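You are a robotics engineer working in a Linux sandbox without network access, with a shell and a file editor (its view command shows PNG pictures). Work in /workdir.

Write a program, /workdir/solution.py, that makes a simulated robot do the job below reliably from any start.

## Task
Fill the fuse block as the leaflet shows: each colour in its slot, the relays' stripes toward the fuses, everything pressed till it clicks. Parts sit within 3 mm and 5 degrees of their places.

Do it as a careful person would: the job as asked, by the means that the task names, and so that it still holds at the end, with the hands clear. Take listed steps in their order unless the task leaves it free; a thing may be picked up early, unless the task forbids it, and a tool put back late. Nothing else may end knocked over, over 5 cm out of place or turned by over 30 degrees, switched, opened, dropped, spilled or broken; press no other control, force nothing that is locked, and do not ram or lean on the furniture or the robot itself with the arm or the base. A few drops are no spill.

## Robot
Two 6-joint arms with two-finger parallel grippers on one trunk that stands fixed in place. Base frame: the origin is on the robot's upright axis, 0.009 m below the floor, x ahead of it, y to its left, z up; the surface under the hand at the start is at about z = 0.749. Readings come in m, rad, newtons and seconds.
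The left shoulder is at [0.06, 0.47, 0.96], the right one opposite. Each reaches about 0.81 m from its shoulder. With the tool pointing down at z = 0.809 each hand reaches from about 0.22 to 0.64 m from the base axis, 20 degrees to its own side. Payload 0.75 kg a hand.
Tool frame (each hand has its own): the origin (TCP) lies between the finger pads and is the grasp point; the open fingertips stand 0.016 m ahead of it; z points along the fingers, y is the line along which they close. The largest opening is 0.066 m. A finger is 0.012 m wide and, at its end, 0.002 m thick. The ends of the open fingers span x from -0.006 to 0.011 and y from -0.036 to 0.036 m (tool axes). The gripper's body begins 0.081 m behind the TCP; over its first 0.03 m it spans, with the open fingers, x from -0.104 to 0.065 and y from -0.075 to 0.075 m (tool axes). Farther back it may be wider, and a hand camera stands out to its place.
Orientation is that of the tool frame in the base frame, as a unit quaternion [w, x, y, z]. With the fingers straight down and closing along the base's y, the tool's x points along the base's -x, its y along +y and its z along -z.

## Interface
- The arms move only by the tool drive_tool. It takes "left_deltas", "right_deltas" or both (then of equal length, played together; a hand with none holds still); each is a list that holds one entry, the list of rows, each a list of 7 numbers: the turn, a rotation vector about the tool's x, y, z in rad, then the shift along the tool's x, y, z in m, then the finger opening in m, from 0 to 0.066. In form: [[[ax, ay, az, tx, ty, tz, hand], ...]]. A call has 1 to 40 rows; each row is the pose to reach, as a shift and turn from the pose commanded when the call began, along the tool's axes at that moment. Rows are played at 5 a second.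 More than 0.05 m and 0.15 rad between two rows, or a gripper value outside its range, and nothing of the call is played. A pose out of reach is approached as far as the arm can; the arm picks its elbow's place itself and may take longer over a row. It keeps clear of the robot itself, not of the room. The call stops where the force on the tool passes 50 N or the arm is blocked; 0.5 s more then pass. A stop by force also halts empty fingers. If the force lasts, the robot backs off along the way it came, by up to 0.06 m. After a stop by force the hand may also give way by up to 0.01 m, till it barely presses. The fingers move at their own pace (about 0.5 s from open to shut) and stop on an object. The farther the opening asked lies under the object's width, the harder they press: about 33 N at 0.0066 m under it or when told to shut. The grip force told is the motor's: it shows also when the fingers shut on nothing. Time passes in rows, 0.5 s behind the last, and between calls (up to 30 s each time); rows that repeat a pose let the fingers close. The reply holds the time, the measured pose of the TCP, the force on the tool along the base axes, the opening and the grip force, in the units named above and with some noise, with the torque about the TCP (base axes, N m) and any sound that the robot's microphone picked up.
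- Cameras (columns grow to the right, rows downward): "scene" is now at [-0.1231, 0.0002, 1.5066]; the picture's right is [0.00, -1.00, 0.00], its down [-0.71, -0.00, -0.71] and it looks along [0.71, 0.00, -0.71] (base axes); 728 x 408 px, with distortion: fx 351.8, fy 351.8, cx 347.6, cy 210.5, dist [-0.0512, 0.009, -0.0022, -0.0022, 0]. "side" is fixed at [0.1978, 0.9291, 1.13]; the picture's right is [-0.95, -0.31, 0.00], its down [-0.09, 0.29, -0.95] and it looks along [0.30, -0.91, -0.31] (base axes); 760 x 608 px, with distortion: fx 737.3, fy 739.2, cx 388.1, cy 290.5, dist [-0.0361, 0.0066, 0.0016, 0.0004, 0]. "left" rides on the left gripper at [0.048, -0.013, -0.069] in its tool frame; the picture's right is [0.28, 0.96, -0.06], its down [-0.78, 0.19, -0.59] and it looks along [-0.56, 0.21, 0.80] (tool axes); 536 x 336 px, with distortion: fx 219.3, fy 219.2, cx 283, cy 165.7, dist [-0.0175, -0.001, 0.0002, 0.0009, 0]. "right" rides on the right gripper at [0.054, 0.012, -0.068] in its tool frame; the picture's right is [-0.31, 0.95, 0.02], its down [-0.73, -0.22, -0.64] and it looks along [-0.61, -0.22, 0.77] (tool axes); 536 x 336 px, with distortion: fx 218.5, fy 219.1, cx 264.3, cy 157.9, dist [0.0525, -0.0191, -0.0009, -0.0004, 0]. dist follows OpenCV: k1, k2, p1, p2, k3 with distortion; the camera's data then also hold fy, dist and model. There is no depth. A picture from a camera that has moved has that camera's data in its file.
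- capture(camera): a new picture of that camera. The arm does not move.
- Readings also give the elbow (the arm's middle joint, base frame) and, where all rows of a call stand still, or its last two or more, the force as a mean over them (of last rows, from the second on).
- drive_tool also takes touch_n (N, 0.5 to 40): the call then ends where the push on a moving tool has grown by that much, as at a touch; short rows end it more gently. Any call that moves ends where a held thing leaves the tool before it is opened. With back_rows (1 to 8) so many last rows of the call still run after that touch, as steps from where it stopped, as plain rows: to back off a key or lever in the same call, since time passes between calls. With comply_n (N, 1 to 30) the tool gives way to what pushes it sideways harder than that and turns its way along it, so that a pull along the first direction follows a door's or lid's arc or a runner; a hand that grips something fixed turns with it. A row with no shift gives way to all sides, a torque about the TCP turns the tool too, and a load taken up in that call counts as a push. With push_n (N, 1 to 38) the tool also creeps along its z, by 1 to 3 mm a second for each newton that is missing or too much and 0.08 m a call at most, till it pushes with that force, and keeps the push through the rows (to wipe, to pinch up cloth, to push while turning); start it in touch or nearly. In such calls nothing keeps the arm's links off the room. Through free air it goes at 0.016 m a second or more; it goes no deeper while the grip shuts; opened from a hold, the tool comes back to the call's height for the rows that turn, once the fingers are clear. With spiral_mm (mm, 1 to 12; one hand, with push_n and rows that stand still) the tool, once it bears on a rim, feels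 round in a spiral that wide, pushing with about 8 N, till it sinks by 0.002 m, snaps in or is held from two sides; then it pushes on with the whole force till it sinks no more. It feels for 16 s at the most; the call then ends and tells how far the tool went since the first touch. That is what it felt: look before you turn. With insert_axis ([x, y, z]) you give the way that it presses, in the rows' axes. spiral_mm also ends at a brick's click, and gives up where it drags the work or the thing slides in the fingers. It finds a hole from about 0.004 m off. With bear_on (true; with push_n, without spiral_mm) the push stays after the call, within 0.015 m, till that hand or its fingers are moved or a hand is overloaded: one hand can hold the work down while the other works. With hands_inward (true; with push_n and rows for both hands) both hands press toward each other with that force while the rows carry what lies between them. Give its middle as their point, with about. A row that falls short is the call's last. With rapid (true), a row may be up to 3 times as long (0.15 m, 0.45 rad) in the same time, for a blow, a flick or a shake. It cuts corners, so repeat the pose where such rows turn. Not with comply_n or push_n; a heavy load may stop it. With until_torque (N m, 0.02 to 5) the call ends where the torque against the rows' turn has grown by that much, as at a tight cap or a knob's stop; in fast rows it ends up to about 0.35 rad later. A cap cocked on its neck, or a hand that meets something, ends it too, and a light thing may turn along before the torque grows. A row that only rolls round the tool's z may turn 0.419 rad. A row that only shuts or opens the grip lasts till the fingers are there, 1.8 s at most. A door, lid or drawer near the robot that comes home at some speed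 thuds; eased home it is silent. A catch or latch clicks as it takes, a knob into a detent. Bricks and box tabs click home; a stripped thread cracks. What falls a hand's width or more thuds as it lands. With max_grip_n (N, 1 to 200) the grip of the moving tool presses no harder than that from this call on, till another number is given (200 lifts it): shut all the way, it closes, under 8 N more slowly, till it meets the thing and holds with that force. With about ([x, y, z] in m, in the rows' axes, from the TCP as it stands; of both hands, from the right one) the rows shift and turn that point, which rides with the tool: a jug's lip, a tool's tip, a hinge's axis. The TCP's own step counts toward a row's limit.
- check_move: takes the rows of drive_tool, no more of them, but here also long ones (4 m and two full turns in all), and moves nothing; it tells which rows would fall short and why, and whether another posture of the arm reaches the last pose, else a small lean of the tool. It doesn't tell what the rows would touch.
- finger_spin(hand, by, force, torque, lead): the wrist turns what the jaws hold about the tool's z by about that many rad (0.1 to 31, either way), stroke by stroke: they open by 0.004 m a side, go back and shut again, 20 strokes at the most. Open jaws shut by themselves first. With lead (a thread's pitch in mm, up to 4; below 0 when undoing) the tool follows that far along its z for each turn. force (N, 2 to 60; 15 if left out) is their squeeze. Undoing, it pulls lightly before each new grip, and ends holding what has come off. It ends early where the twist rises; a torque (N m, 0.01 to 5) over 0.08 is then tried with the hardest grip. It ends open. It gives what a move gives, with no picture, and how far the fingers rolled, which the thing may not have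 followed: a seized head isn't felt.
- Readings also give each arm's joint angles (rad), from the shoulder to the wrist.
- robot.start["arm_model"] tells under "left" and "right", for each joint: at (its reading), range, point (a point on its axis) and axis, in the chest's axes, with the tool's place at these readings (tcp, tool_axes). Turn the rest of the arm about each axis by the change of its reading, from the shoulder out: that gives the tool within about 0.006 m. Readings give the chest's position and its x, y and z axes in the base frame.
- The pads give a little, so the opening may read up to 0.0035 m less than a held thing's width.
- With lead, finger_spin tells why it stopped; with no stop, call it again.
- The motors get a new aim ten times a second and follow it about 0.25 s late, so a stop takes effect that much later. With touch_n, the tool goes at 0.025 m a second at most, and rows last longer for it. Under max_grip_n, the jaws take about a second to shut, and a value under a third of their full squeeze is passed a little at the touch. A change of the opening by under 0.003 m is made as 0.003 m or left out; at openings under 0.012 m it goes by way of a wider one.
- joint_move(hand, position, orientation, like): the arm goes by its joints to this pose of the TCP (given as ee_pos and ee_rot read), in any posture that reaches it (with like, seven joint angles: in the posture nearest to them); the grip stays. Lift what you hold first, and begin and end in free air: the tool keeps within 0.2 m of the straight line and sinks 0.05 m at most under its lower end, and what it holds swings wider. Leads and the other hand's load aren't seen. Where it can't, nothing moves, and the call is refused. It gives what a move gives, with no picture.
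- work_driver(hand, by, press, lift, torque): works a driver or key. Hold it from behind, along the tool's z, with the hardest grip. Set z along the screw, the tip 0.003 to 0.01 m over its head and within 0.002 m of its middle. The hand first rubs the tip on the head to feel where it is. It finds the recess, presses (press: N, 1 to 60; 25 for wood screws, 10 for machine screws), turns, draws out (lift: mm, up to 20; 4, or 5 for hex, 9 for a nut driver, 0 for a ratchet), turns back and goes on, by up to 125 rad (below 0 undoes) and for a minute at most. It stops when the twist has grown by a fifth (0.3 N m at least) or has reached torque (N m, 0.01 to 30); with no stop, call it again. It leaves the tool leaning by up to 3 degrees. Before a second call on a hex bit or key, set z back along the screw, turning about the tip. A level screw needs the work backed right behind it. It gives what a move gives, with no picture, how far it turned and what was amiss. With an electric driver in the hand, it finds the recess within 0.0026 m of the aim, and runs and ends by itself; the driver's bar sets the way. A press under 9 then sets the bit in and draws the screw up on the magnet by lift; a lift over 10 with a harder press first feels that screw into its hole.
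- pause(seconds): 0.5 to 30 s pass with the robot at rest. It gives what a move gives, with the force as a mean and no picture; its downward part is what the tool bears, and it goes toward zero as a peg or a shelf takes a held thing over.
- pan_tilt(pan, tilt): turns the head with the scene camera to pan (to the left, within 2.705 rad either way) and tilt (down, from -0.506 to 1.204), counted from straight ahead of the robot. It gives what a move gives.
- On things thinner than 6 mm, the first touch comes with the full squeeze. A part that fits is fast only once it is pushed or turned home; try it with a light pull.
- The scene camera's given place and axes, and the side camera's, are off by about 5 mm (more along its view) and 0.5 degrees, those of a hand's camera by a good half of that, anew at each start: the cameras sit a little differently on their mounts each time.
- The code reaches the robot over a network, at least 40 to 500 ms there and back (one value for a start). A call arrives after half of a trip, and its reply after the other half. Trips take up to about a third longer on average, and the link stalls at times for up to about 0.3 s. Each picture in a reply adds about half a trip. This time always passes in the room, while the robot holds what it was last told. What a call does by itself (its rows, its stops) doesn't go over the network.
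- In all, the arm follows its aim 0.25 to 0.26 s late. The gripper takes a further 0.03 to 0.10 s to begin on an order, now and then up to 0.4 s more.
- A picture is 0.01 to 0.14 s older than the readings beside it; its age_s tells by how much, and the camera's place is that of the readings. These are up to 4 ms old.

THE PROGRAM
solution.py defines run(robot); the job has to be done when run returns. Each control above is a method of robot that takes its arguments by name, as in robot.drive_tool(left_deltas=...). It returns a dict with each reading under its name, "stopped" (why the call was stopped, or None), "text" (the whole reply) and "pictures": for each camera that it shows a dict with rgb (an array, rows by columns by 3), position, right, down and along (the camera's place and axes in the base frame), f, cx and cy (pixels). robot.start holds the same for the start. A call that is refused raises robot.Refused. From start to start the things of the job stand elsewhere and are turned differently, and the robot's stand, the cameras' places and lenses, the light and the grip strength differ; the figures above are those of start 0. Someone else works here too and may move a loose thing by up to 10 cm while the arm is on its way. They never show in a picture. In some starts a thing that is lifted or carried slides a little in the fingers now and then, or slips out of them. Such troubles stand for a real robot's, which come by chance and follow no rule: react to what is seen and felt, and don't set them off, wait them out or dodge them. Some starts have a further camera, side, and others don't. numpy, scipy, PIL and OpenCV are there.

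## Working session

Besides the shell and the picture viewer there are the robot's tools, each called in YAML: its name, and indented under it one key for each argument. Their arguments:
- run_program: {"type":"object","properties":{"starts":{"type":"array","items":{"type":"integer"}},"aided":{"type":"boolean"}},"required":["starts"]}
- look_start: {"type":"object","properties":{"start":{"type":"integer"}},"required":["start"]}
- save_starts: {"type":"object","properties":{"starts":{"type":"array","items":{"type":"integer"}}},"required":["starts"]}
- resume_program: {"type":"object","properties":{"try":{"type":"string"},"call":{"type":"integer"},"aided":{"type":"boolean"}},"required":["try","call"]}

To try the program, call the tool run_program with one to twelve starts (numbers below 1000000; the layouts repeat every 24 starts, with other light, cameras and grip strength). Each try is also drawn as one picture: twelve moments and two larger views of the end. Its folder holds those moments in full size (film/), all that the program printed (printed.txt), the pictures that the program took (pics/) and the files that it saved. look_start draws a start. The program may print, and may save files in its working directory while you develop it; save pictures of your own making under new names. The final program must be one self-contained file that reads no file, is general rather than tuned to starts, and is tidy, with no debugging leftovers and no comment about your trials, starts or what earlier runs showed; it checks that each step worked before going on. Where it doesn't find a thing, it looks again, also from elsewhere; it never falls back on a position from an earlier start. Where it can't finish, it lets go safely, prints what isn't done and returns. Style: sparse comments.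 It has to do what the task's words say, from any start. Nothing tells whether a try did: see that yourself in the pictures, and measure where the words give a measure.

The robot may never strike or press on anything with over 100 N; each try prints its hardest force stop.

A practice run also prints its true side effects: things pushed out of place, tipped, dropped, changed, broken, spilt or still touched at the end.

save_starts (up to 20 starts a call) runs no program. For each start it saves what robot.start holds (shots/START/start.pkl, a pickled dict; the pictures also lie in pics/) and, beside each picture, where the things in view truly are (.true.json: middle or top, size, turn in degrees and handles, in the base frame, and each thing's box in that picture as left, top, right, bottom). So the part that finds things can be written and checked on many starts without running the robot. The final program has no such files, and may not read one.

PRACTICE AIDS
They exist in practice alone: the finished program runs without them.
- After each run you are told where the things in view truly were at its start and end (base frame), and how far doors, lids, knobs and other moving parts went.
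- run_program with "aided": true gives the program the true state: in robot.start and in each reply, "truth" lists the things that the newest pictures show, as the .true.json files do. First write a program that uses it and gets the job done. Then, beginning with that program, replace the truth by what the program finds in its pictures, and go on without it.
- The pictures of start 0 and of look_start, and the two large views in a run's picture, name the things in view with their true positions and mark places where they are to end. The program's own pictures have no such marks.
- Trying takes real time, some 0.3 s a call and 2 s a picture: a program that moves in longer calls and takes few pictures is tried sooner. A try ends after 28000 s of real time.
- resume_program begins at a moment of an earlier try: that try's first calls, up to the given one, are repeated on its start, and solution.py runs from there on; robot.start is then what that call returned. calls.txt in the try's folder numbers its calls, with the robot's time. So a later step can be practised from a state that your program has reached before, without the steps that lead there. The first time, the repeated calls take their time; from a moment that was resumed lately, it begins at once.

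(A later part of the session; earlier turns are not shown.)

View /workdir/v/a.png

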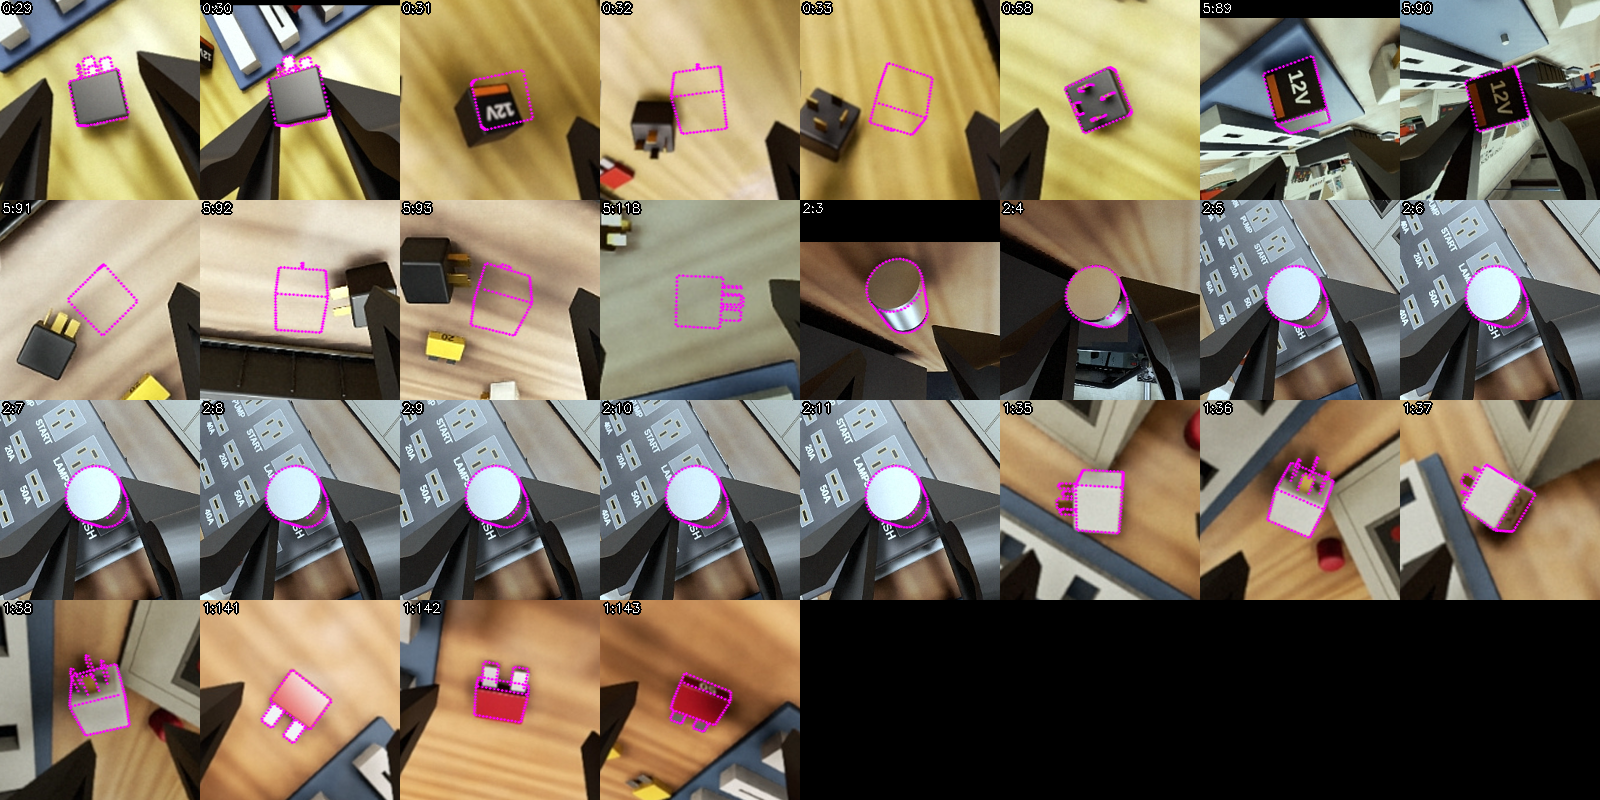

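```bash
cd /workdir && ls && wc -l src/* && cat mk.sh && cat src/10_geometry.py src/15_shapes.py
```

```text
__pycache__
cache
ed.py
fv.py
lib.py
lib0.py
mk.sh
mont.py
o1.txt
obs.pkl
obs2.pkl
old
pics
runs
shots
sm.py
solution.py
src
st.py
start0
state0.py
t1.py
t10.py
t11.py
t12.py
t13.py
t2.py
t3.py
t4.py
t5.py
t6.py
t7.py
t8.py
t9.py
tv.py
v
x1.py
x2.py
xh.py
  211 src/10_geometry.py
  154 src/15_shapes.py
  246 src/20_arm.py
  124 src/30_block.py
  240 src/40_rig.py
   35 src/50_trays.py
  241 src/55_parts.py
   49 src/58_leaflet.py
  145 src/60_plan.py
  167 src/70_hold.py
  163 src/80_job.py
   74 src/dbg.py
 1849 total
#!/bin/bash
# usage: mk.sh LIMIT [run call]
cd /workdir; cat src/[1-9]*.py src/dbg.py > solution.py
echo "LIMIT=${1:-999}; RESUME=$([ -n "$2" ] && echo "('$2',$3)" || echo None)" >> solution.py; python3 -m py_compile solution.py
"""Fills the fuse block as its leaflet shows."""
import collections
import copy
import functools
import itertools

import cv2
import numpy as np
from numpy.linalg import inv
from PIL import Image, ImageDraw, ImageFont
from scipy import ndimage
from scipy.optimize import least_squares, linear_sum_assignment
from scipy.spatial import ConvexHull
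from scipy.spatial.transform import Rotation

UP = np.array([0., 0., 1.])
DEG = np.pi / 180
MM = 0.001
AREA = np.array([[0.18, -0.66], [0.84, 0.66]])


# ---------------------------------------------------------------- geometry

def spin(axis, angle):
    i, j = (axis + 1) % 3, (axis + 2) % 3
    R = np.zeros(np.shape(angle) + (3, 3))
    R[..., axis, axis] = 1
    R[..., i, i] = R[..., j, j] = np.cos(angle)
    R[..., j, i], R[..., i, j] = np.sin(angle), -np.sin(angle)
    return R


rot_x, rot_y, rot_z = (functools.partial(spin, axis) for axis in range(3))


def rot(vector):
    return cv2.Rodrigues(np.array(vector, float))[0]


def turn_of(R):
    return Rotation.from_matrix(R).as_rotvec()


def pose(R=np.eye(3), p=(0, 0, 0)):
    T = np.zeros(np.broadcast_shapes(np.shape(R)[:-2], np.shape(p)[:-1]) + (4, 4))
    T[..., :3, :3], T[..., :3, 3], T[..., 3, 3] = R, p, 1
    return T


def nudge(x):
    return pose(rot(x[3:6]), x[:3])


def gap(A, B):
    """The nudge that takes pose A to pose B."""
    D = inv(A) @ B
    return np.r_[D[:3, 3], turn_of(D[:3, :3])]


def shifted(T, by):
    return pose(T[..., :3, :3], T[..., :3, 3] + by)


def apply(T, points):
    offset = T[..., :3, 3] if np.ndim(points) == 1 else T[..., None, :3, 3]
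    return np.asarray(points) @ T[..., :3, :3].swapaxes(-1, -2) + offset


def norm(v):
    return np.linalg.norm(v, axis=-1)


def unit(v):
    return v / (norm(v)[..., None] + 1e-12)


def wrap(a):
    return (a + np.pi) % (2 * np.pi) - np.pi


def heading(v):
    return np.arctan2(v[..., 1], v[..., 0])


def ramp(x, low, high):
    return np.clip((x - low) / (high - low), 0, 1)


def grid(*axes):
    return np.stack(np.meshgrid(*axes, indexing="ij"), -1).reshape(-1, len(axes))


def box(centre, half):
    return grid((-1, 1), (-1, 1), (-1, 1)) * half + centre


def jacobian(f, n, step=1e-5):
    f0 = f(np.zeros(n))
    return f0, np.stack([(f(e) - f0) / step for e in np.eye(n) * step], -1)


class View:
    """A picture with its camera's lens and pose."""
    _rays = {}

    def __init__(self, picture):
        self.rgb = np.ascontiguousarray(picture["rgb"])
        self.size = self.rgb.shape[:2]
        self.f = np.array([picture["f"], picture.get("fy", picture["f"])])
        self.c = np.array([picture["cx"], picture["cy"]]) - 0.5
        self.dist = np.array(picture.get("dist", np.zeros(5)), float)
        u, _, v = np.linalg.svd(np.array([picture["right"], picture["down"], picture["along"]]).T)
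        self.given = pose(u @ v, picture["position"])
        self.T = self.given
        self.hidden = np.zeros(self.size, np.uint8)
        self.grey, self.paints = np.full(3, 128.), None

    def project(self, points, T=None):
        T = self.T if T is None else T
        c = (np.asarray(points) - T[:3, 3]) @ T[:3, :3]
        z = np.maximum(c[..., 2], 2e-3)
        x, y = c[..., 0] / z, c[..., 1] / z
        k1, k2, p1, p2 = self.dist[:4]
        r = np.minimum(x * x + y * y, 3.5)
        xs, ys = np.clip(x, -2, 2), np.clip(y, -2, 2)
        g = 1 + k1 * r + k2 * r * r
        return np.stack([x * g + 2 * p1 * xs * ys + p2 * (r + 2 * xs * xs),
                         y * g + p1 * (r + 2 * ys * ys) + 2 * p2 * xs * ys], -1) * self.f + self.c

    def ray(self, pixels):
        """Directions in the camera's axes."""
        n = (np.asarray(pixels, float) - self.c) / self.f
        n = cv2.undistortPointsIter(n.reshape(-1, 1, 2), np.eye(3), self.dist, None, None,
                                    (3, 20, 1e-8)).reshape(n.shape)
        return np.concatenate([n, np.ones(n.shape[:-1] + (1,))], -1)

    def fine_rays(self):
        key = (*self.f, *self.c)
        if key not in self._rays:
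            v, u = (np.mgrid[:2 * self.size[0], :2 * self.size[1]] - 0.5) / 2
            self._rays[key] = self.ray(np.stack([u, v], -1)).astype(np.float32)
        return self._rays[key]

    def at_height(self, pixels, z):
        d = self.ray(pixels) @ self.T[:3, :3].T
        return self.T[:3, 3] + d * ((z - self.T[2, 3]) / d[..., 2:])

    def cover(self, mask, points, T=None, value=1):
        """Paints the outline of a convex body."""
        T = self.T if T is None else T
        if ((points - T[:3, 3]) @ T[:3, 2]).max() > 0.005:
            hull = cv2.convexHull(np.clip(self.project(points, T), -3e4, 3e4).astype(np.float32))
            cv2.fillConvexPoly(mask, np.round(hull * 8).astype(np.int32), value, shift=3)

    def shows(self, pixels):
        return sample(self.hidden, pixels, 1, cv2.INTER_NEAREST) == 0

    def depth(self, points):
        return (points - self.T[:3, 3]) @ self.T[:3, 2]

    def placed(self, T):
        view = copy.copy(self)
        view.T = T
        return view

    def around(self, point, half=0.05):
        """The part of the picture round a point."""
        reach = 1.3 * half * self.f[0] / max(self.depth(point), 0.04)
        (u0, v0), (u1, v1) = np.clip(np.clip(self.project(point), 0, self.size[::-1]) + [[-reach], [reach]], 0, None).astype(int)
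        view = copy.copy(self)
        for name in ("rgb", "hidden", "lab", "hsv", "paints"):
            setattr(view, name, getattr(self, name)[v0:v1, u0:u1].copy())
        view.size, view.c = view.rgb.shape[:2], self.c - [u0, v0]
        vars(view).pop("edges", None)
        return view

    def hsv(self):
        """Hue (degrees), saturation and brightness, all against the block's grey."""
        balanced = cv2.GaussianBlur(self.rgb.astype(np.float32), (0, 0), 0.7) / self.grey
        return cv2.cvtColor(np.minimum(balanced, 255 / self.grey.max()).astype(np.float32), cv2.COLOR_RGB2HSV)

    def lab(self):
        soft = cv2.GaussianBlur(self.rgb.astype(np.float32) / 255, (0, 0), 0.6)
        return cv2.cvtColor(soft, cv2.COLOR_RGB2Lab)

    def edges(self):
        """How near each pixel is to an edge, for each of eight directions."""
        gx, gy = (cv2.Sobel(self.lab, cv2.CV_32F, *d, scale=1 / 8) for d in ((1, 0), (0, 1)))
        angles = np.arange(8, dtype=np.float32) * np.pi / 8
        slopes = [norm(gx * np.cos(a) + gy * np.sin(a)) for a in angles]
        maps = []
        for i, (a, s) in enumerate(zip(angles, slopes)):
            near = [cv2.warpAffine(s, np.float32([[1, 0, k * np.cos(a)], [0, 1, k * np.sin(a)]]), self.size[::-1])
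                    for k in (-1, 1, -3, 3)]
            crest = (s >= near[0]) & (s >= near[1]) & (s > 2 * slopes[i - 4]) & (self.hidden == 0)
            strength = ramp(s - np.minimum(near[2], near[3]), 0.7, 3) * crest
            maps.append(np.minimum(1, 3.8 * cv2.GaussianBlur(strength, (0, 0), 1.5)))
        return (np.where(self.hidden, 0.3, maps) * 255).astype(np.uint8)


def sample(image, pixels, outside=None, mode=cv2.INTER_LINEAR):
    pixels = np.asarray(pixels, np.float32)
    flat = pixels.reshape(-1, 2)
    n = len(flat)
    rows = np.pad(flat, ((0, -n % 256), (0, 0))).reshape(-1, 256, 2)
    border = cv2.BORDER_REPLICATE if outside is None else cv2.BORDER_CONSTANT
    out = cv2.remap(image, rows, None, mode, borderMode=border, borderValue=outside or 0)
    return out.reshape((-1,) + image.shape[2:])[:n].reshape(pixels.shape[:-1] + image.shape[2:])


# ---------------------------------------------------------------- fitting shapes to pictures

class Shape:
    """Convex solids, as points along their edges; the first solid may hide the others."""

    def __init__(self, solids, spacing):
        self.solids = solids
        self.corners = np.concatenate(solids)
        self.planes = np.unique(ConvexHull(solids[0]).equations.round(6), axis=0)
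        rows = []
        for k, corners in enumerate(solids):
            hull = ConvexHull(corners)
            for f, g in ((f, g) for f, others in enumerate(hull.neighbors) for g in others if f < g):
                normals = hull.equations[[f, g], :3]
                if normals[0] @ normals[1] < 0.9999:
                    a, b = corners[np.intersect1d(hull.simplices[f], hull.simplices[g])]
                    n = round(norm(b - a) / spacing)
                    rows += [(a + (b - a) * (i + 0.5) / n, unit(b - a), normals, k) for i in range(n)]
        self.points, self.along, self.normals, self.solid = (np.array(column) for column in zip(*rows))
        self.sharp = (self.normals[:, 0] * self.normals[:, 1]).sum(1) < 0.8

    def weights(self, eye):
        """How well each edge point shows from these places in the shape's frame."""
        sight = unit(eye[..., None, :] - self.points)
        facing = np.einsum("...ni,nji->...nj", sight, self.normals)
        least = facing.min(-1)
        weight = np.where(least <= 0, facing.max(-1) > 0, 0.4 * self.sharp * ramp(least, 0.15, 0.4) * (self.solid == 0))
        rest = self.solid > 0
        speed = sight[..., rest, :] @ self.planes[:, :3].T + 1e-12
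        time = -(self.points[rest] @ self.planes[:, :3].T + self.planes[:, 3] - 0.0003) / speed
        enter, leave = np.where(speed < 0, time, 0).max(-1, initial=0), np.where(speed > 0, time, 9).min(-1, initial=9)
        weight[..., rest] *= enter > leave
        return weight

    def boxes(self, T):
        return [(T @ pose(p=(s.max(0) + s.min(0)) / 2), np.ptp(s, axis=0) / 2) for s in self.solids]


def slab(x, y, z):
    """A box from its limits in millimetres; a single number stands for limits to both sides."""
    return grid(*((-a, a) if np.isscalar(a) else a for a in (x, y, z))) * MM


def drum(radius, z, sides=24):
    a, z = grid(np.arange(sides) * 2 * np.pi / sides, z).T
    return np.c_[radius * np.cos(a), radius * np.sin(a), z] * MM


def in_sight(points, eye, boxes):
    clear = np.ones(np.broadcast_shapes(np.shape(points), np.shape(eye))[:-1], bool)
    for T, half in boxes:
        a = (points - T[:3, 3]) @ T[:3, :3]
        d = (eye - points) @ T[:3, :3] + 1e-12
        near, far = (-np.sign(d) * half - a) / d, (np.sign(d) * half - a) / d
        clear &= np.maximum(near.max(-1), 0.002 / norm(d)) > np.minimum(far.min(-1), 1)
    return clear


def outline(shape, view, T):
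    """The edge points' pixels, normals and weights in a picture."""
    pixels = view.project(apply(T, shape.points))
    along = view.project(apply(T, shape.points + shape.along * MM)) - pixels
    length = norm(along) * view.depth(T[..., None, :3, 3]) / view.f[0] / MM
    return pixels, unit(along[..., ::-1] * [1, -1]), shape.weights(apply(inv(T), view.T[:3, 3])) * np.clip(length, 0, 1)


def rate(shape, views, poses, shifts=np.zeros((1, 3))):
    """How much of the outline lies near edges, for each pose and each small shift of it."""
    total = 0
    for view in views:
        pixels, normals, weight = outline(shape, view, poses)
        keep = np.arange(len(poses))[:, None], np.argsort(-weight, 1)[:, :max(1, (weight > 0.2).sum(1).max())]
        pixels, normals, weight = pixels[keep].astype(np.float32), normals[keep], weight[keep].astype(np.float32)
        centre = poses[:, None, :3, 3]
        moves = (view.project(centre + shifts) - view.project(centre) + 0.5).astype(np.float32)
        h, w = view.size
        u, v = (np.clip(pixels[:, None, :, i] + moves[:, :, None, i], 0, n - 1).astype(np.int32) for i, n in enumerate((w, h)))
        layer = np.round(heading(normals) * 8 / np.pi).astype(np.int32) % 8
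        near = view.edges.ravel()[(layer[:, None] * h + v) * w + u]
        total = total + (near @ weight[..., None])[..., 0] / (weight.sum(1, keepdims=True) + 1)
    return total / 255 / len(views)


def find_edges(view, pixels, normals, reach):
    """How far along its normal each point's edge lies, and how clear it is."""
    steps = np.arange(-reach - 3, reach + 3.1, 0.5)
    across = pixels[:, None] + normals[:, None] * steps[:, None]
    aside = normals[:, None, ::-1] * [1, -1]
    colour = sample(view.lab, np.array([across - aside, across, across + aside])).mean(0)
    slope = norm(colour[:, 2:] - colour[:, :-2])
    left, s, right = slope[:, 4:-6], slope[:, 5:-5], slope[:, 6:-4]
    height = (s - np.minimum(slope[:, :-10], slope[:, 10:])) * (s >= left) * (s >= right)
    steps = steps[6:-6]
    best = np.arange(len(pixels)), (np.sqrt(np.clip(height, 0, 12)) * np.exp(-0.7 * (steps / reach) ** 2)).argmax(1)
    between = (right - left)[best] / np.maximum((2 * s - left - right)[best], 1e-3) / 4
    return steps[best[1]] + np.clip(between, -0.25, 0.25), ramp(height[best], 0.6, 2.5)


def refine(shape, views, T, spread, prior=None, boxes=(), reaches=(4, 3, 2, 2), play=0.0007):
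    """Pulls a pose onto the edges in the pictures; returns it with the share of its outline that was found."""
    prior = T if prior is None else prior
    slips = np.zeros((len(views), 2))
    scales = np.array([v.f[0] / max(v.depth(T[:3, 3]), 0.02) for v in views])
    stiffness = np.r_[spread, np.repeat(play * scales, 2)] ** -2.0
    clear = [in_sight(apply(T, shape.points), v.T[:3, 3], boxes) for v in views]
    for reach in reaches:
        A = np.diag(stiffness)
        b = stiffness * np.r_[prior[:3, 3] - T[:3, 3], turn_of(prior[:3, :3] @ T[:3, :3].T), -slips.ravel()]
        found, total = 0, 3
        for k, view in enumerate(views):
            pixels, normals, weight = outline(shape, view, T)
            use = (weight > 0.1) & clear[k] & view.shows(pixels)
            if not use.any():
                continue
            normals, weight, points = normals[use], weight[use], apply(T, shape.points[use])
            miss, strength = find_edges(view, pixels[use] + slips[k], normals, reach)
            c = (points - view.T[:3, 3]) @ view.T[:3, :3]
            pull = np.c_[normals, -(normals * c[:, :2]).sum(1) / c[:, 2]] @ view.T[:3, :3].T * view.f[0] / c[:, 2:]
            J = np.zeros((len(points), len(b)))
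            J[:, :6], J[:, 6 + 2 * k:8 + 2 * k] = np.c_[pull, np.cross(points - T[:3, 3], pull)], normals
            trust = weight * strength / (1 + (miss / (0.35 * reach)) ** 2) / 0.5 ** 2
            A, b = A + J.T * trust @ J, b + J.T @ (trust * miss)
            found, total = found + weight * strength @ np.exp(-0.5 * miss ** 2), total + weight.sum()
        x = np.linalg.solve(A, b)
        T, slips = pose(rot(x[3:6]) @ T[:3, :3], T[:3, 3] + x[:3]), slips + x[6:].reshape(-1, 2)
    return T, found / total


def find_pattern(image, pattern, turns):
    """Where and at which turn a pattern correlates best with an image: score, pixel, turn."""
    n = int(norm(np.array(pattern.shape))) | 1
    image = cv2.copyMakeBorder(image, *[n // 2] * 4, cv2.BORDER_CONSTANT)
    centre = (np.array(pattern.shape[::-1]) - 1) / 2
    results = []
    for turn in turns:
        R = rot_z(turn)[:2, :2]
        turned = cv2.warpAffine(pattern, np.c_[R, n // 2 - R @ centre], (n, n))
        _, score, _, pixel = cv2.minMaxLoc(cv2.matchTemplate(image, turned, cv2.TM_CCORR))
        results.append((score, pixel, turn))
    return max(results)


def ground_points(z, step):
    xs, ys = (np.arange(a, b, step) for a, b in AREA.T)
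    return grid([z], ys, xs)[:, ::-1].reshape(len(ys), len(xs), 3)


def ground_plan(view, image, z, step):
    """An image of a view, redrawn on a level over the work area, and where that is seen."""
    points = ground_points(z, step)
    pixels = view.project(points)
    return sample(image, pixels), view.shows(pixels) & (view.depth(points) > 0.02)
```

```bash
cd /workdir && cat src/20_arm.py src/30_block.py
```

```text
# ---------------------------------------------------------------- the arms

UPPER_ARM, FOREARM, HAND = np.hypot(0.3, 0.05955), 0.3, 0.1997
REACH = 0.6
ELBOW_BEND = np.arctan2(0.05955, 0.3)
TOOL_AXES = np.array([[0, 0, 1.], [0, 1, 0], [-1, 0, 0]])
JOINTS = [0, 1, 3, 4, 5, 6]
TICK = 2 * np.pi / 4096
OPEN = 0.066
# Spread of an arm's unknown errors: joint zeros, camera mount, base, elbow axis, wrist axis.
ARM_SPREAD = np.r_[[0.014] * 3, [0.04] * 3, [0.003] * 3, [0.005] * 3,
                   [0.0025] * 3, [0.003] * 2, [0.002] * 4]
STIFFNESS = np.array([150, 215, 236, 65, 70, 30])
PAD_MIDDLE = np.array([0, 0, 0.011])
SAG = np.array([0, 2.0, 2.0, 8, 7, 0]) * 1e-3
STICK = np.array([5, 4.9, 5.5, 4.5, 3.8, 5.5]) * 1e-3
STICK_PER_LOAD = np.array([0, 0.9, 0.9, 0, 0, 0]) * 1e-3
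# A finger's sections: z, least and most x, inner and outer y.
FINGER = np.array([(16, -5, 6, 0, 1), (-23, -17, 19, 3, 21), (-45, -26, 27, 4, 28), (-81, -24, 24, 5, 28)]) * MM


def finger_points(depths, across=2):
    sections = np.array([np.interp(depths, FINGER[::-1, 0], column) for column in FINGER[::-1].T]).T
    return np.concatenate([grid(np.linspace(a, b, across), (c, d), [z]) for z, a, b, c, d in sections])


FINGER_BALLS = np.r_[np.insert(finger_points(np.arange(16, -9, -4) * MM, 3), 3, 0, 1),
                     np.insert(finger_points(np.array([-15, -23, -33, -45, -60]) * MM, 4), 3, 0.002, 1)]
HAND_BALLS = np.r_[grid((-17, 8), np.linspace(-66, 66, 9), [-91], [15]), grid([-101], (-18, 0, 18), [-97], [5]),
                   grid([-109], (-18, 18), [-117], [5]), grid((-85, -50, -12), [0], [-118], [25]),
                   [(30, 0, -88, 12), (0, 0, -160, 40)]] * MM + [0, 0, 0, 0.004]


class Trouble(Exception):
    """A step did not work."""


class Arm:
    """Kinematics and motion; makes up for the joints' sag and friction."""

    def __init__(self, robot, name):
        self.robot, self.name = robot, name
        self.side = -1 if name == "left" else 1
        model = robot.start["arm_model"][name]
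        self.shoulder = np.array(model["point"][1]) + robot.start["chest position"]
        self.low, self.high = np.array(model["range"])[JOINTS].T
        self.error = np.zeros(len(ARM_SPREAD))
        self.way, self.trim = np.zeros(6), np.zeros(6)
        self.grip, self.parked, self.clicked = OPEN, False, False
        self.read(robot.start)
        self.aim, self.in_step = self.q, False
        self.mount = inv(self.nominal(self.q)) @ View(robot.start["pictures"][name]).given

    def chain(self, q, error=np.zeros(len(ARM_SPREAD))):
        """The joints' points and axes, and the tool's pose."""
        s, o, q = self.side, self.shoulder + error[12:15], np.moveaxis(q + error[:6], -1, 0)
        base = rot([*error[15:17], 0]) @ rot_z(s * q[0])
        elbow = o + (base @ rot_y(q[1] + ELBOW_BEND))[..., 2] * UPPER_ARM * (1 + error[19])
        fore = base @ rot_y(q[1] + q[2] - np.pi / 2) @ rot_z(error[17])
        wrist = elbow + fore[..., 0] * FOREARM * (1 + error[20])
        rolled = fore @ rot_x(s * q[3]) @ rot_z(error[18])
        hand = rolled @ rot_y(q[4]) @ rot_x(s * q[5])
        axes = s * UP, base[..., 1], base[..., 1], s * fore[..., 0], rolled[..., 1], s * hand[..., 0]
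        return (o, o, elbow, wrist, wrist, wrist), axes, pose(hand @ TOOL_AXES, wrist + hand[..., 0] * HAND)

    def nominal(self, q):
        return self.chain(q)[2]

    def tool(self, q=None, error=None):
        return self.chain(self.q if q is None else q, self.error if error is None else error)[2]

    def eye(self, error=None):
        """The camera's pose in the tool frame."""
        return self.mount @ nudge((self.error if error is None else error)[6:12])

    def rates(self, q, point=None):
        """Speed of a point on the tool, and the tool's spin, for each joint."""
        points, axes, tool = map(np.array, self.chain(q))
        return np.r_[np.cross(axes, (tool[:3, 3] if point is None else point) - points).T, axes.T]

    def load(self, q):
        """Gravity's torque on the joints."""
        p, axes, tool = map(np.array, self.chain(q))
        torque = np.zeros(6)
        for mass, centre, n in ((1.156, p[1] + 0.68 * (p[2] - p[1]), 2), (1.42, p[2] + 0.6 * (p[3] - p[2]), 3),
                                (0.8, p[3] + 0.095 * tool[:3, 2] - 0.019 * tool[:3, 0], 6)):
            lever = centre - p[:n]
            torque[:n] += 9.81 * mass * (lever[:, 0] * axes[:n, 1] - lever[:, 1] * axes[:n, 0])
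        return torque

    def _inverse(self, T):
        w = T[..., :3, 3] - T[..., :3, 2] * HAND - self.shoulder
        a, b = UPPER_ARM, FOREARM
        d = np.clip(norm(w), 0.05, a + b - 1e-6)
        q1 = np.arctan2(norm(w[..., :2]), w[..., 2]) - np.arccos((a * a + d * d - b * b) / (2 * a * d)) - ELBOW_BEND
        q2 = np.pi - np.arccos((a * a + b * b - d * d) / (2 * a * b)) + ELBOW_BEND
        M = rot_y(np.pi / 2 - q1 - q2) @ rot_z(-heading(w)) @ T[..., :3, :3] @ TOOL_AXES.T
        return np.stack([self.side * heading(w), q1, q2, self.side * np.arctan2(M[..., 1, 0], -M[..., 2, 0]),
                         np.arccos(np.clip(M[..., 0, 0], -1, 1)), self.side * np.arctan2(M[..., 0, 1], M[..., 0, 2])], -1)

    def slack(self, q):
        """How far a posture is from the joints' ends, a straight elbow and a straight wrist (rad)."""
        ends = np.minimum(q - self.low, self.high - q).min(-1)
        return np.minimum(ends, np.minimum((q[..., 2] - ELBOW_BEND - 0.1) / 4, (q[..., 4] - 0.1) / 2))

    def solve(self, T, rounds=2):
        """The joint readings at which the tool truly is at T; they have no slack if it can't get there."""
        aim = shifted(T, -self.error[12:15])
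        for _ in range(rounds):
            aim = aim @ inv(self.tool(self._inverse(aim) - self.error[:6])) @ T
        return self._inverse(aim) - self.error[:6]

    def lean_to_reach(self, T):
        """Poses turned about the pads just so far that the wrist comes within reach, and by how much."""
        point = apply(T, PAD_MIDDLE)
        back, home = T[:, :3, 3] - T[:, :3, 2] * HAND - point, self.shoulder + self.error[12:15] - point
        allowed = (norm(back) ** 2 + norm(home) ** 2 - REACH ** 2) / (2 * norm(back) * norm(home))
        angle = np.maximum(0, np.arccos((unit(back) * unit(home)).sum(1)) - np.arccos(np.clip(allowed, -1, 1)))
        R = Rotation.from_rotvec(unit(np.cross(back, home)) * angle[:, None]).as_matrix() @ T[:, :3, :3]
        return pose(R, point - R @ PAD_MIDDLE), angle

    def body(self, q, opening, held=()):
        """Balls that make up the hand, what it holds and the forearm: centres and radii."""
        points, _, tool = self.chain(q, self.error)
        lens = [[*apply(self.eye(), [0, 0, -0.008]), 0.02]]
        balls = np.r_[FINGER_BALLS, FINGER_BALLS * [1, -1, 1, 1], HAND_BALLS, lens, np.pad(np.reshape(held, (-1, 3)), ((0, 0), (0, 1)))]
        sides = np.pad(np.repeat([0.5, -0.5], len(FINGER_BALLS)), (0, len(balls) - 2 * len(FINGER_BALLS)))
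        hand = apply(tool, balls[:, :3]) + np.multiply.outer(opening, sides)[..., None] * tool[..., None, :3, 1]
        fore = points[3][..., None, :] + (points[2] - points[3])[..., None, :] * np.linspace(0, 0.75, 6)[:, None]
        return np.concatenate([hand, fore], -2), np.r_[balls[:, 3], [0.04] * 6]

    def read(self, reply):
        n = self.name
        q = np.array(reply[n + "_joint angles"])[JOINTS]
        J = self.rates(q)[:3]
        miss = reply[n + "_ee_pos"] - self.nominal(q)[:3, 3]
        self.q = q + J.T @ np.linalg.solve(J @ J.T + 0.05 * np.eye(3), miss)
        self.width = reply[n + "_gripper_width"]

    def command(self, q, way=0):
        """What to ask of the motors so that joints moving this way come to rest at q."""
        load = self.load(q)
        return q + self.trim - SAG * load + way * (STICK + STICK_PER_LOAD * abs(load))

    def restart(self, q):
        """A joint move, after which the commanded posture is known exactly."""
        q = self.command(q)
        T = self.nominal(q)
        x, y, z, w = Rotation.from_matrix(T[:3, :3]).as_quat().tolist()
        try:
            self.read(self.robot.joint_move(hand=self.name, position=T[:3, 3].tolist(), orientation=[w, x, y, z],
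                                            like=np.insert(q, 2, 0).tolist()))
        except self.robot.Refused:
            return
        self.aim, self.way, self.in_step = q, np.zeros(6), True

    def send(self, aims, **options):
        """Plays commanded postures; returns the reply."""
        for i in range(0, len(aims), 40):
            start = self.nominal(self.aim)
            poses = [self.nominal(q) for q in aims[i:i + 40]]
            steps = np.array([gap(a, b) for a, b in zip([start] + poses, poses)])
            if norm(steps[:, :3]).max() > 0.048 or norm(steps[:, 3:]).max() > 0.14:
                options["rapid"] = True
            rows = [np.roll(gap(start, T), 3).tolist() + [float(self.grip)] for T in poses]
            self.reply = self.robot.drive_tool(**{self.name + "_deltas": [rows]}, **options)
            self.read(self.reply)
            self.aim = aims[i:i + 40][-1]
            self.clicked |= any(sound in self.reply["text"] for sound in ("snap", "click"))
            if self.reply["stopped"] or "now the measured" in self.reply["text"]:
                self.aim, self.in_step = self.q, False
                break
        return self.reply

    def follow(self, path, push=0.0, **options):
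        """Plays postures to be reached, with a downward push on top (N)."""
        aims, q = [], self.q
        for target in path:
            moved = abs(target - q) > 0.55 * TICK
            self.way = np.where(moved, np.sign(target - q), self.way * 0.6)
            q = np.where(moved, target, q)
            aims.append(self.command(target, self.way) - push * self.rates(target)[2] / STIFFNESS)
        return self.send(aims, **options)

    def posture(self, T):
        """The joint readings for a pose, leaning it into reach."""
        q = self.solve(self.lean_to_reach(T.reshape(-1, 4, 4))[0].reshape(T.shape))
        if self.slack(q).min() < 0:
            raise Trouble("out of reach")
        return q

    def line(self, T, step=0.012, **options):
        """Moves the tool straight to T."""
        start = self.tool()
        x = gap(start, T)
        n = int(np.ceil(max(norm(x[:3]), norm(x[3:]) * 0.15) / step * 1.5)) + 1
        path = self.posture(np.array([start @ nudge(x * np.sin(np.pi / 2 * (i + 1) / n)) for i in range(n)]))
        if abs(path[-1] - self.q).max() > 2:
            raise Trouble("the wrist would have to flip")
        return self.follow(path, **options)

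    def settle(self, T, tolerance, tries, step=0.012, leeway=0.002):
        """Moves to T and takes out what the joints fall short by; the height may stay off by the leeway."""
        T = self.tool(self.posture(T))
        for _ in range(tries):
            self.line(T, step)
            miss = T[:3, 3] - self.tool()[:3, 3]
            note("    settle", mm(miss))
            miss[2] *= abs(miss[2]) > leeway
            if norm(miss) < tolerance:
                break
            T = shifted(self.tool(), miss * [1, 1, 0.7])
            self.trim = self.trim + 0.3 * np.linalg.pinv(self.rates(self.q)[:3], 0.05) @ np.clip(miss, -0.003, 0.003)

    def relax(self):
        """Takes the push off."""
        self.way = np.zeros(6)
        self.follow([self.q])

    def swing(self, postures, pace=1.0):
        """Moves by the joints through these postures."""
        knots, self.trim = np.array([self.q] + list(postures)), np.zeros(6)
        cost = [max(abs(b - a).max() / 0.3, norm(self.rates(a)[3:] @ (b - a)) / 0.3, norm(self.rates(b)[3:] @ (b - a)) / 0.3,
                    norm(self.rates(a)[:3] @ (b - a)) / 0.07, norm(self.rates(b)[:3] @ (b - a)) / 0.07, 1e-6) / pace
                for a, b in zip(knots, knots[1:])]
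        at = np.r_[0, np.cumsum(cost)]
        n = int(np.ceil(at[-1] + 2))
        speed = np.minimum(1, np.minimum(np.arange(1, n + 1) / 2, (np.arange(n, 0, -1) - 0.7) / 2.5))
        times = np.cumsum(speed) / speed.sum() * at[-1]
        reply = self.follow(np.array([np.interp(times, at, k) for k in knots.T]).T)
        if reply["stopped"]:
            raise Trouble(reply["stopped"])
        if not self.in_step or abs(self.q - knots[-1]).max() > 0.15:
            self.restart(knots[-1])

    def jaws(self, opening, **options):
        self.grip = opening
        return self.send([self.aim], **options)


def tool_turn(direction, tilt, camera_on_top=True):
    """Fingers leaning from straight down toward a direction."""
    flip = np.diag([1., -1, -1]) if camera_on_top else np.diag([-1., 1, -1])
    return rot_z(direction) @ rot_y(-tilt) @ flip


# ---------------------------------------------------------------- the block

BLOCK_HEIGHT, STUD_HEIGHT = 0.052, 0.017
BLOCK = Shape([slab(140.5, 67, (-52, 0)), slab(150, 75, (-52, -47))], 0.01)
SEATS = np.array([((c - 2.5) * 0.045, y, 0) for y in (0.0411, -0.0052, -0.0411) for c in range(6)])
LABELS = "FAN HORN PUMP START LAMPS FLASH 60A 30A 40A 20A 50A 30A 20A 50A 20A 60A 40A".split()
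BARE_TOP = grid((-90, -45, 0, 45, 90), (-60, -50, -40, -25, -5, 10, 40, 60), [0]) * MM
PRINT_STEP = 0.00025
PRINT_CORNER = np.array([-0.15, -0.075])


def draw_print():
    """The print on the block's top, and its patches (x, y, half width, half height)."""
    X, Y = np.meshgrid(*(np.arange(c, -c, PRINT_STEP) for c in PRINT_CORNER))
    shade, patches = np.full(X.shape, 0.4, np.float32), []
    font = ImageFont.load_default(60)

    def paint(x, y, w, h, grey):
        a = np.clip((w / 2 - abs(X - x)) / PRINT_STEP + 0.5, 0, 1) * np.clip((h / 2 - abs(Y - y)) / PRINT_STEP + 0.5, 0, 1)
        shade[:] += a * (grey - shade)

    for i, ((x, y, _), label) in enumerate(zip(SEATS, LABELS)):
        w, h = (0.0313, 0.0313) if i < 6 else (0.0323, 0.0123)
        paint(x, y, w, h, 0.7)
        paint(x, y, w - 0.0012, h - 0.0012, 0.56)
        if i < 5:
            slots = [(0, 8.7, 7.2, 2.2), (-8.3, 1, 2.2, 7.2), (8.3, 1, 2.2, 7.2), (0, -7.9, 2.2, 7.2)]
        elif i == 5:
            slots = [(-5.9, 0, 2.2, 7.2), (5.9, 0, 2.2, 7.2)]
        else:
            slots = [(-7.9, 0, 9.4, 2.2), (7.9, 0, 9.4, 2.2)]
        for a, b, sw, sh in np.array(slots) / 1000:
            paint(x + a, y + b, sw + 0.002, sh + 0.002, 0.62)
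            paint(x + a, y + b, sw, sh, 0.25)
        patches.append((x, y, w / 2 + 0.003, h / 2 + 0.0015))

        width = (0.0176, 0.0256, 0.026, 0.0292, 0.029, 0.0284, 0.0156)[min(i, 6)]
        centre = np.array([x - 0.0004 * (i > 5), y - h / 2 - 0.0055])
        canvas = Image.new("L", (300, 90))
        ImageDraw.Draw(canvas).text((10, 5), label, 255, font, stroke_width=2)
        size = round(width / PRINT_STEP), round(0.0062 / PRINT_STEP)
        word = cv2.resize(np.array(canvas.crop(canvas.getbbox())), size, interpolation=cv2.INTER_AREA)[::-1]
        u, v = np.round((centre - PRINT_CORNER) / PRINT_STEP - (np.array(size) - 1) / 2).astype(int)
        shade[v:v + size[1], u:u + size[0]] += 0.42 / 255 * word
        patches.append((centre[0], centre[1] - 0.0003, width / 2 + 0.003, 0.0048))
    return shade, np.array(patches)


PRINT, PATCHES = draw_print()


def peak(score):
    """The highest point of a score map, between its cells, or None at its rim."""
    v, u = np.unravel_index(score.argmax(), score.shape)
    if not (0 < v < score.shape[0] - 1 and 0 < u < score.shape[1] - 1):
        return None
    n = score[v - 1:v + 2, u - 1:u + 2].astype(float)
    twist = (n[2, 2] + n[0, 0] - n[0, 2] - n[2, 0]) / 4
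    curve = -np.array([[n[1, 0] + n[1, 2] - 2 * n[1, 1], twist], [twist, n[0, 1] + n[2, 1] - 2 * n[1, 1]]])
    if np.linalg.eigvalsh(curve)[0] < 1e-3:
        return None
    return np.array([u, v]) + np.clip(np.linalg.solve(curve, [n[1, 2] - n[1, 0], n[2, 1] - n[0, 1]]) / 2, -1, 1)


def match_print(view, T, bodies, reach, least):
    """Finds the print's patches near where a camera at T (block frame) would see them."""
    d = view.fine_rays() @ T[:3, :3].T.astype(np.float32)
    where = (T[:2, 3] - PRINT_CORNER - T[2, 3] * d[..., :2] / np.minimum(d[..., 2:], -1e-3)) / PRINT_STEP
    soft = cv2.GaussianBlur(PRINT, (0, 0), max(0.5, T[2, 3] / view.f[0] / PRINT_STEP / 4))
    drawn = cv2.remap(soft, where.astype(np.float32), None, cv2.INTER_LINEAR, borderMode=cv2.BORDER_REPLICATE)
    drawn = cv2.GaussianBlur(cv2.resize(drawn, view.size[::-1], interpolation=cv2.INTER_AREA), (0, 0), 0.8)
    grey = cv2.GaussianBlur(view.rgb.astype(np.float32).mean(2), (0, 0), 0.5)
    grey = cv2.copyMakeBorder(grey, *[reach] * 4, cv2.BORDER_REPLICATE)
    hidden = view.hidden.copy()
    for body in bodies:
        view.cover(hidden, body, T)
    hidden[[0, -1]] = hidden[:, [0, -1]] = 1
    clear = 1 - cv2.dilate(hidden, np.ones((5, 5), np.uint8))
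    found = []
    for x, y, a, b in PATCHES:
        corners = np.array([[x - a, y - b, 0], [x + a, y - b, 0], [x + a, y + b, 0], [x - a, y + b, 0]])
        if ((corners - T[:3, 3]) @ T[:3, 2]).min() < 0.01:
            continue
        mask = np.zeros(view.size, np.uint8)
        view.cover(mask, corners, T)
        mask &= clear
        if cv2.countNonZero(mask) < max(40, 0.55 * cv2.contourArea(view.project(corners, T).astype(np.float32))):
            continue
        u, v, w, h = cv2.boundingRect(mask)
        score = cv2.matchTemplate(grey[v:v + h + 2 * reach, u:u + w + 2 * reach], drawn[v:v + h, u:u + w],
                                  cv2.TM_CCOEFF_NORMED, mask=mask[v:v + h, u:u + w].astype(np.float32))
        score = np.nan_to_num(score, posinf=0, neginf=0)
        score[score > 1.001] = 0
        best = peak(score)
        if best is not None and score.max() > least:
            found.append((x, y, 0, *(view.project([x, y, 0], T) + best - reach)))
    return np.array(found).reshape(-1, 5)


def track_block(view, guess, bodies=(), reaches=(20, 5, 3)):
    """The camera's pose in the block's frame, how sure it is, and the number of patches that agree."""
    T = guess
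    for reach in reaches:
        found = match_print(view, T, bodies, reach, 0.6 if reach > 10 else 0.72)
        if reach > 10 and len(found):
            flow = found[:, 3:] - view.project(found[:, :3], T)
            alike = norm(flow[:, None] - flow) < 8
            found = found[alike[alike.sum(1).argmax()]]
        if len(found) < 3:
            return None, None, 0

        def misses(x, T=T, found=found):
            return np.r_[(view.project(found[:, :3], T @ nudge(x)) - found[:, 3:]).ravel() / 0.25,
                         gap(guess, T @ nudge(x)) / ([0.03] * 3 + [0.1] * 3)]

        fit = least_squares(misses, np.zeros(6), loss="cauchy", f_scale=reach / 2, x_scale=[0.001] * 3 + [0.01] * 3)
        T = T @ nudge(fit.x)
    good = found[norm(view.project(found[:, :3], T) - found[:, 3:]) < 0.7]
    if len(good) < 3:
        return None, None, 0
    J = jacobian(lambda x: view.project(good[:, :3], T @ nudge(x)).ravel() / 0.25, 6)[1]
    return T, np.linalg.inv(J.T @ J + np.eye(6)), len(good)
```

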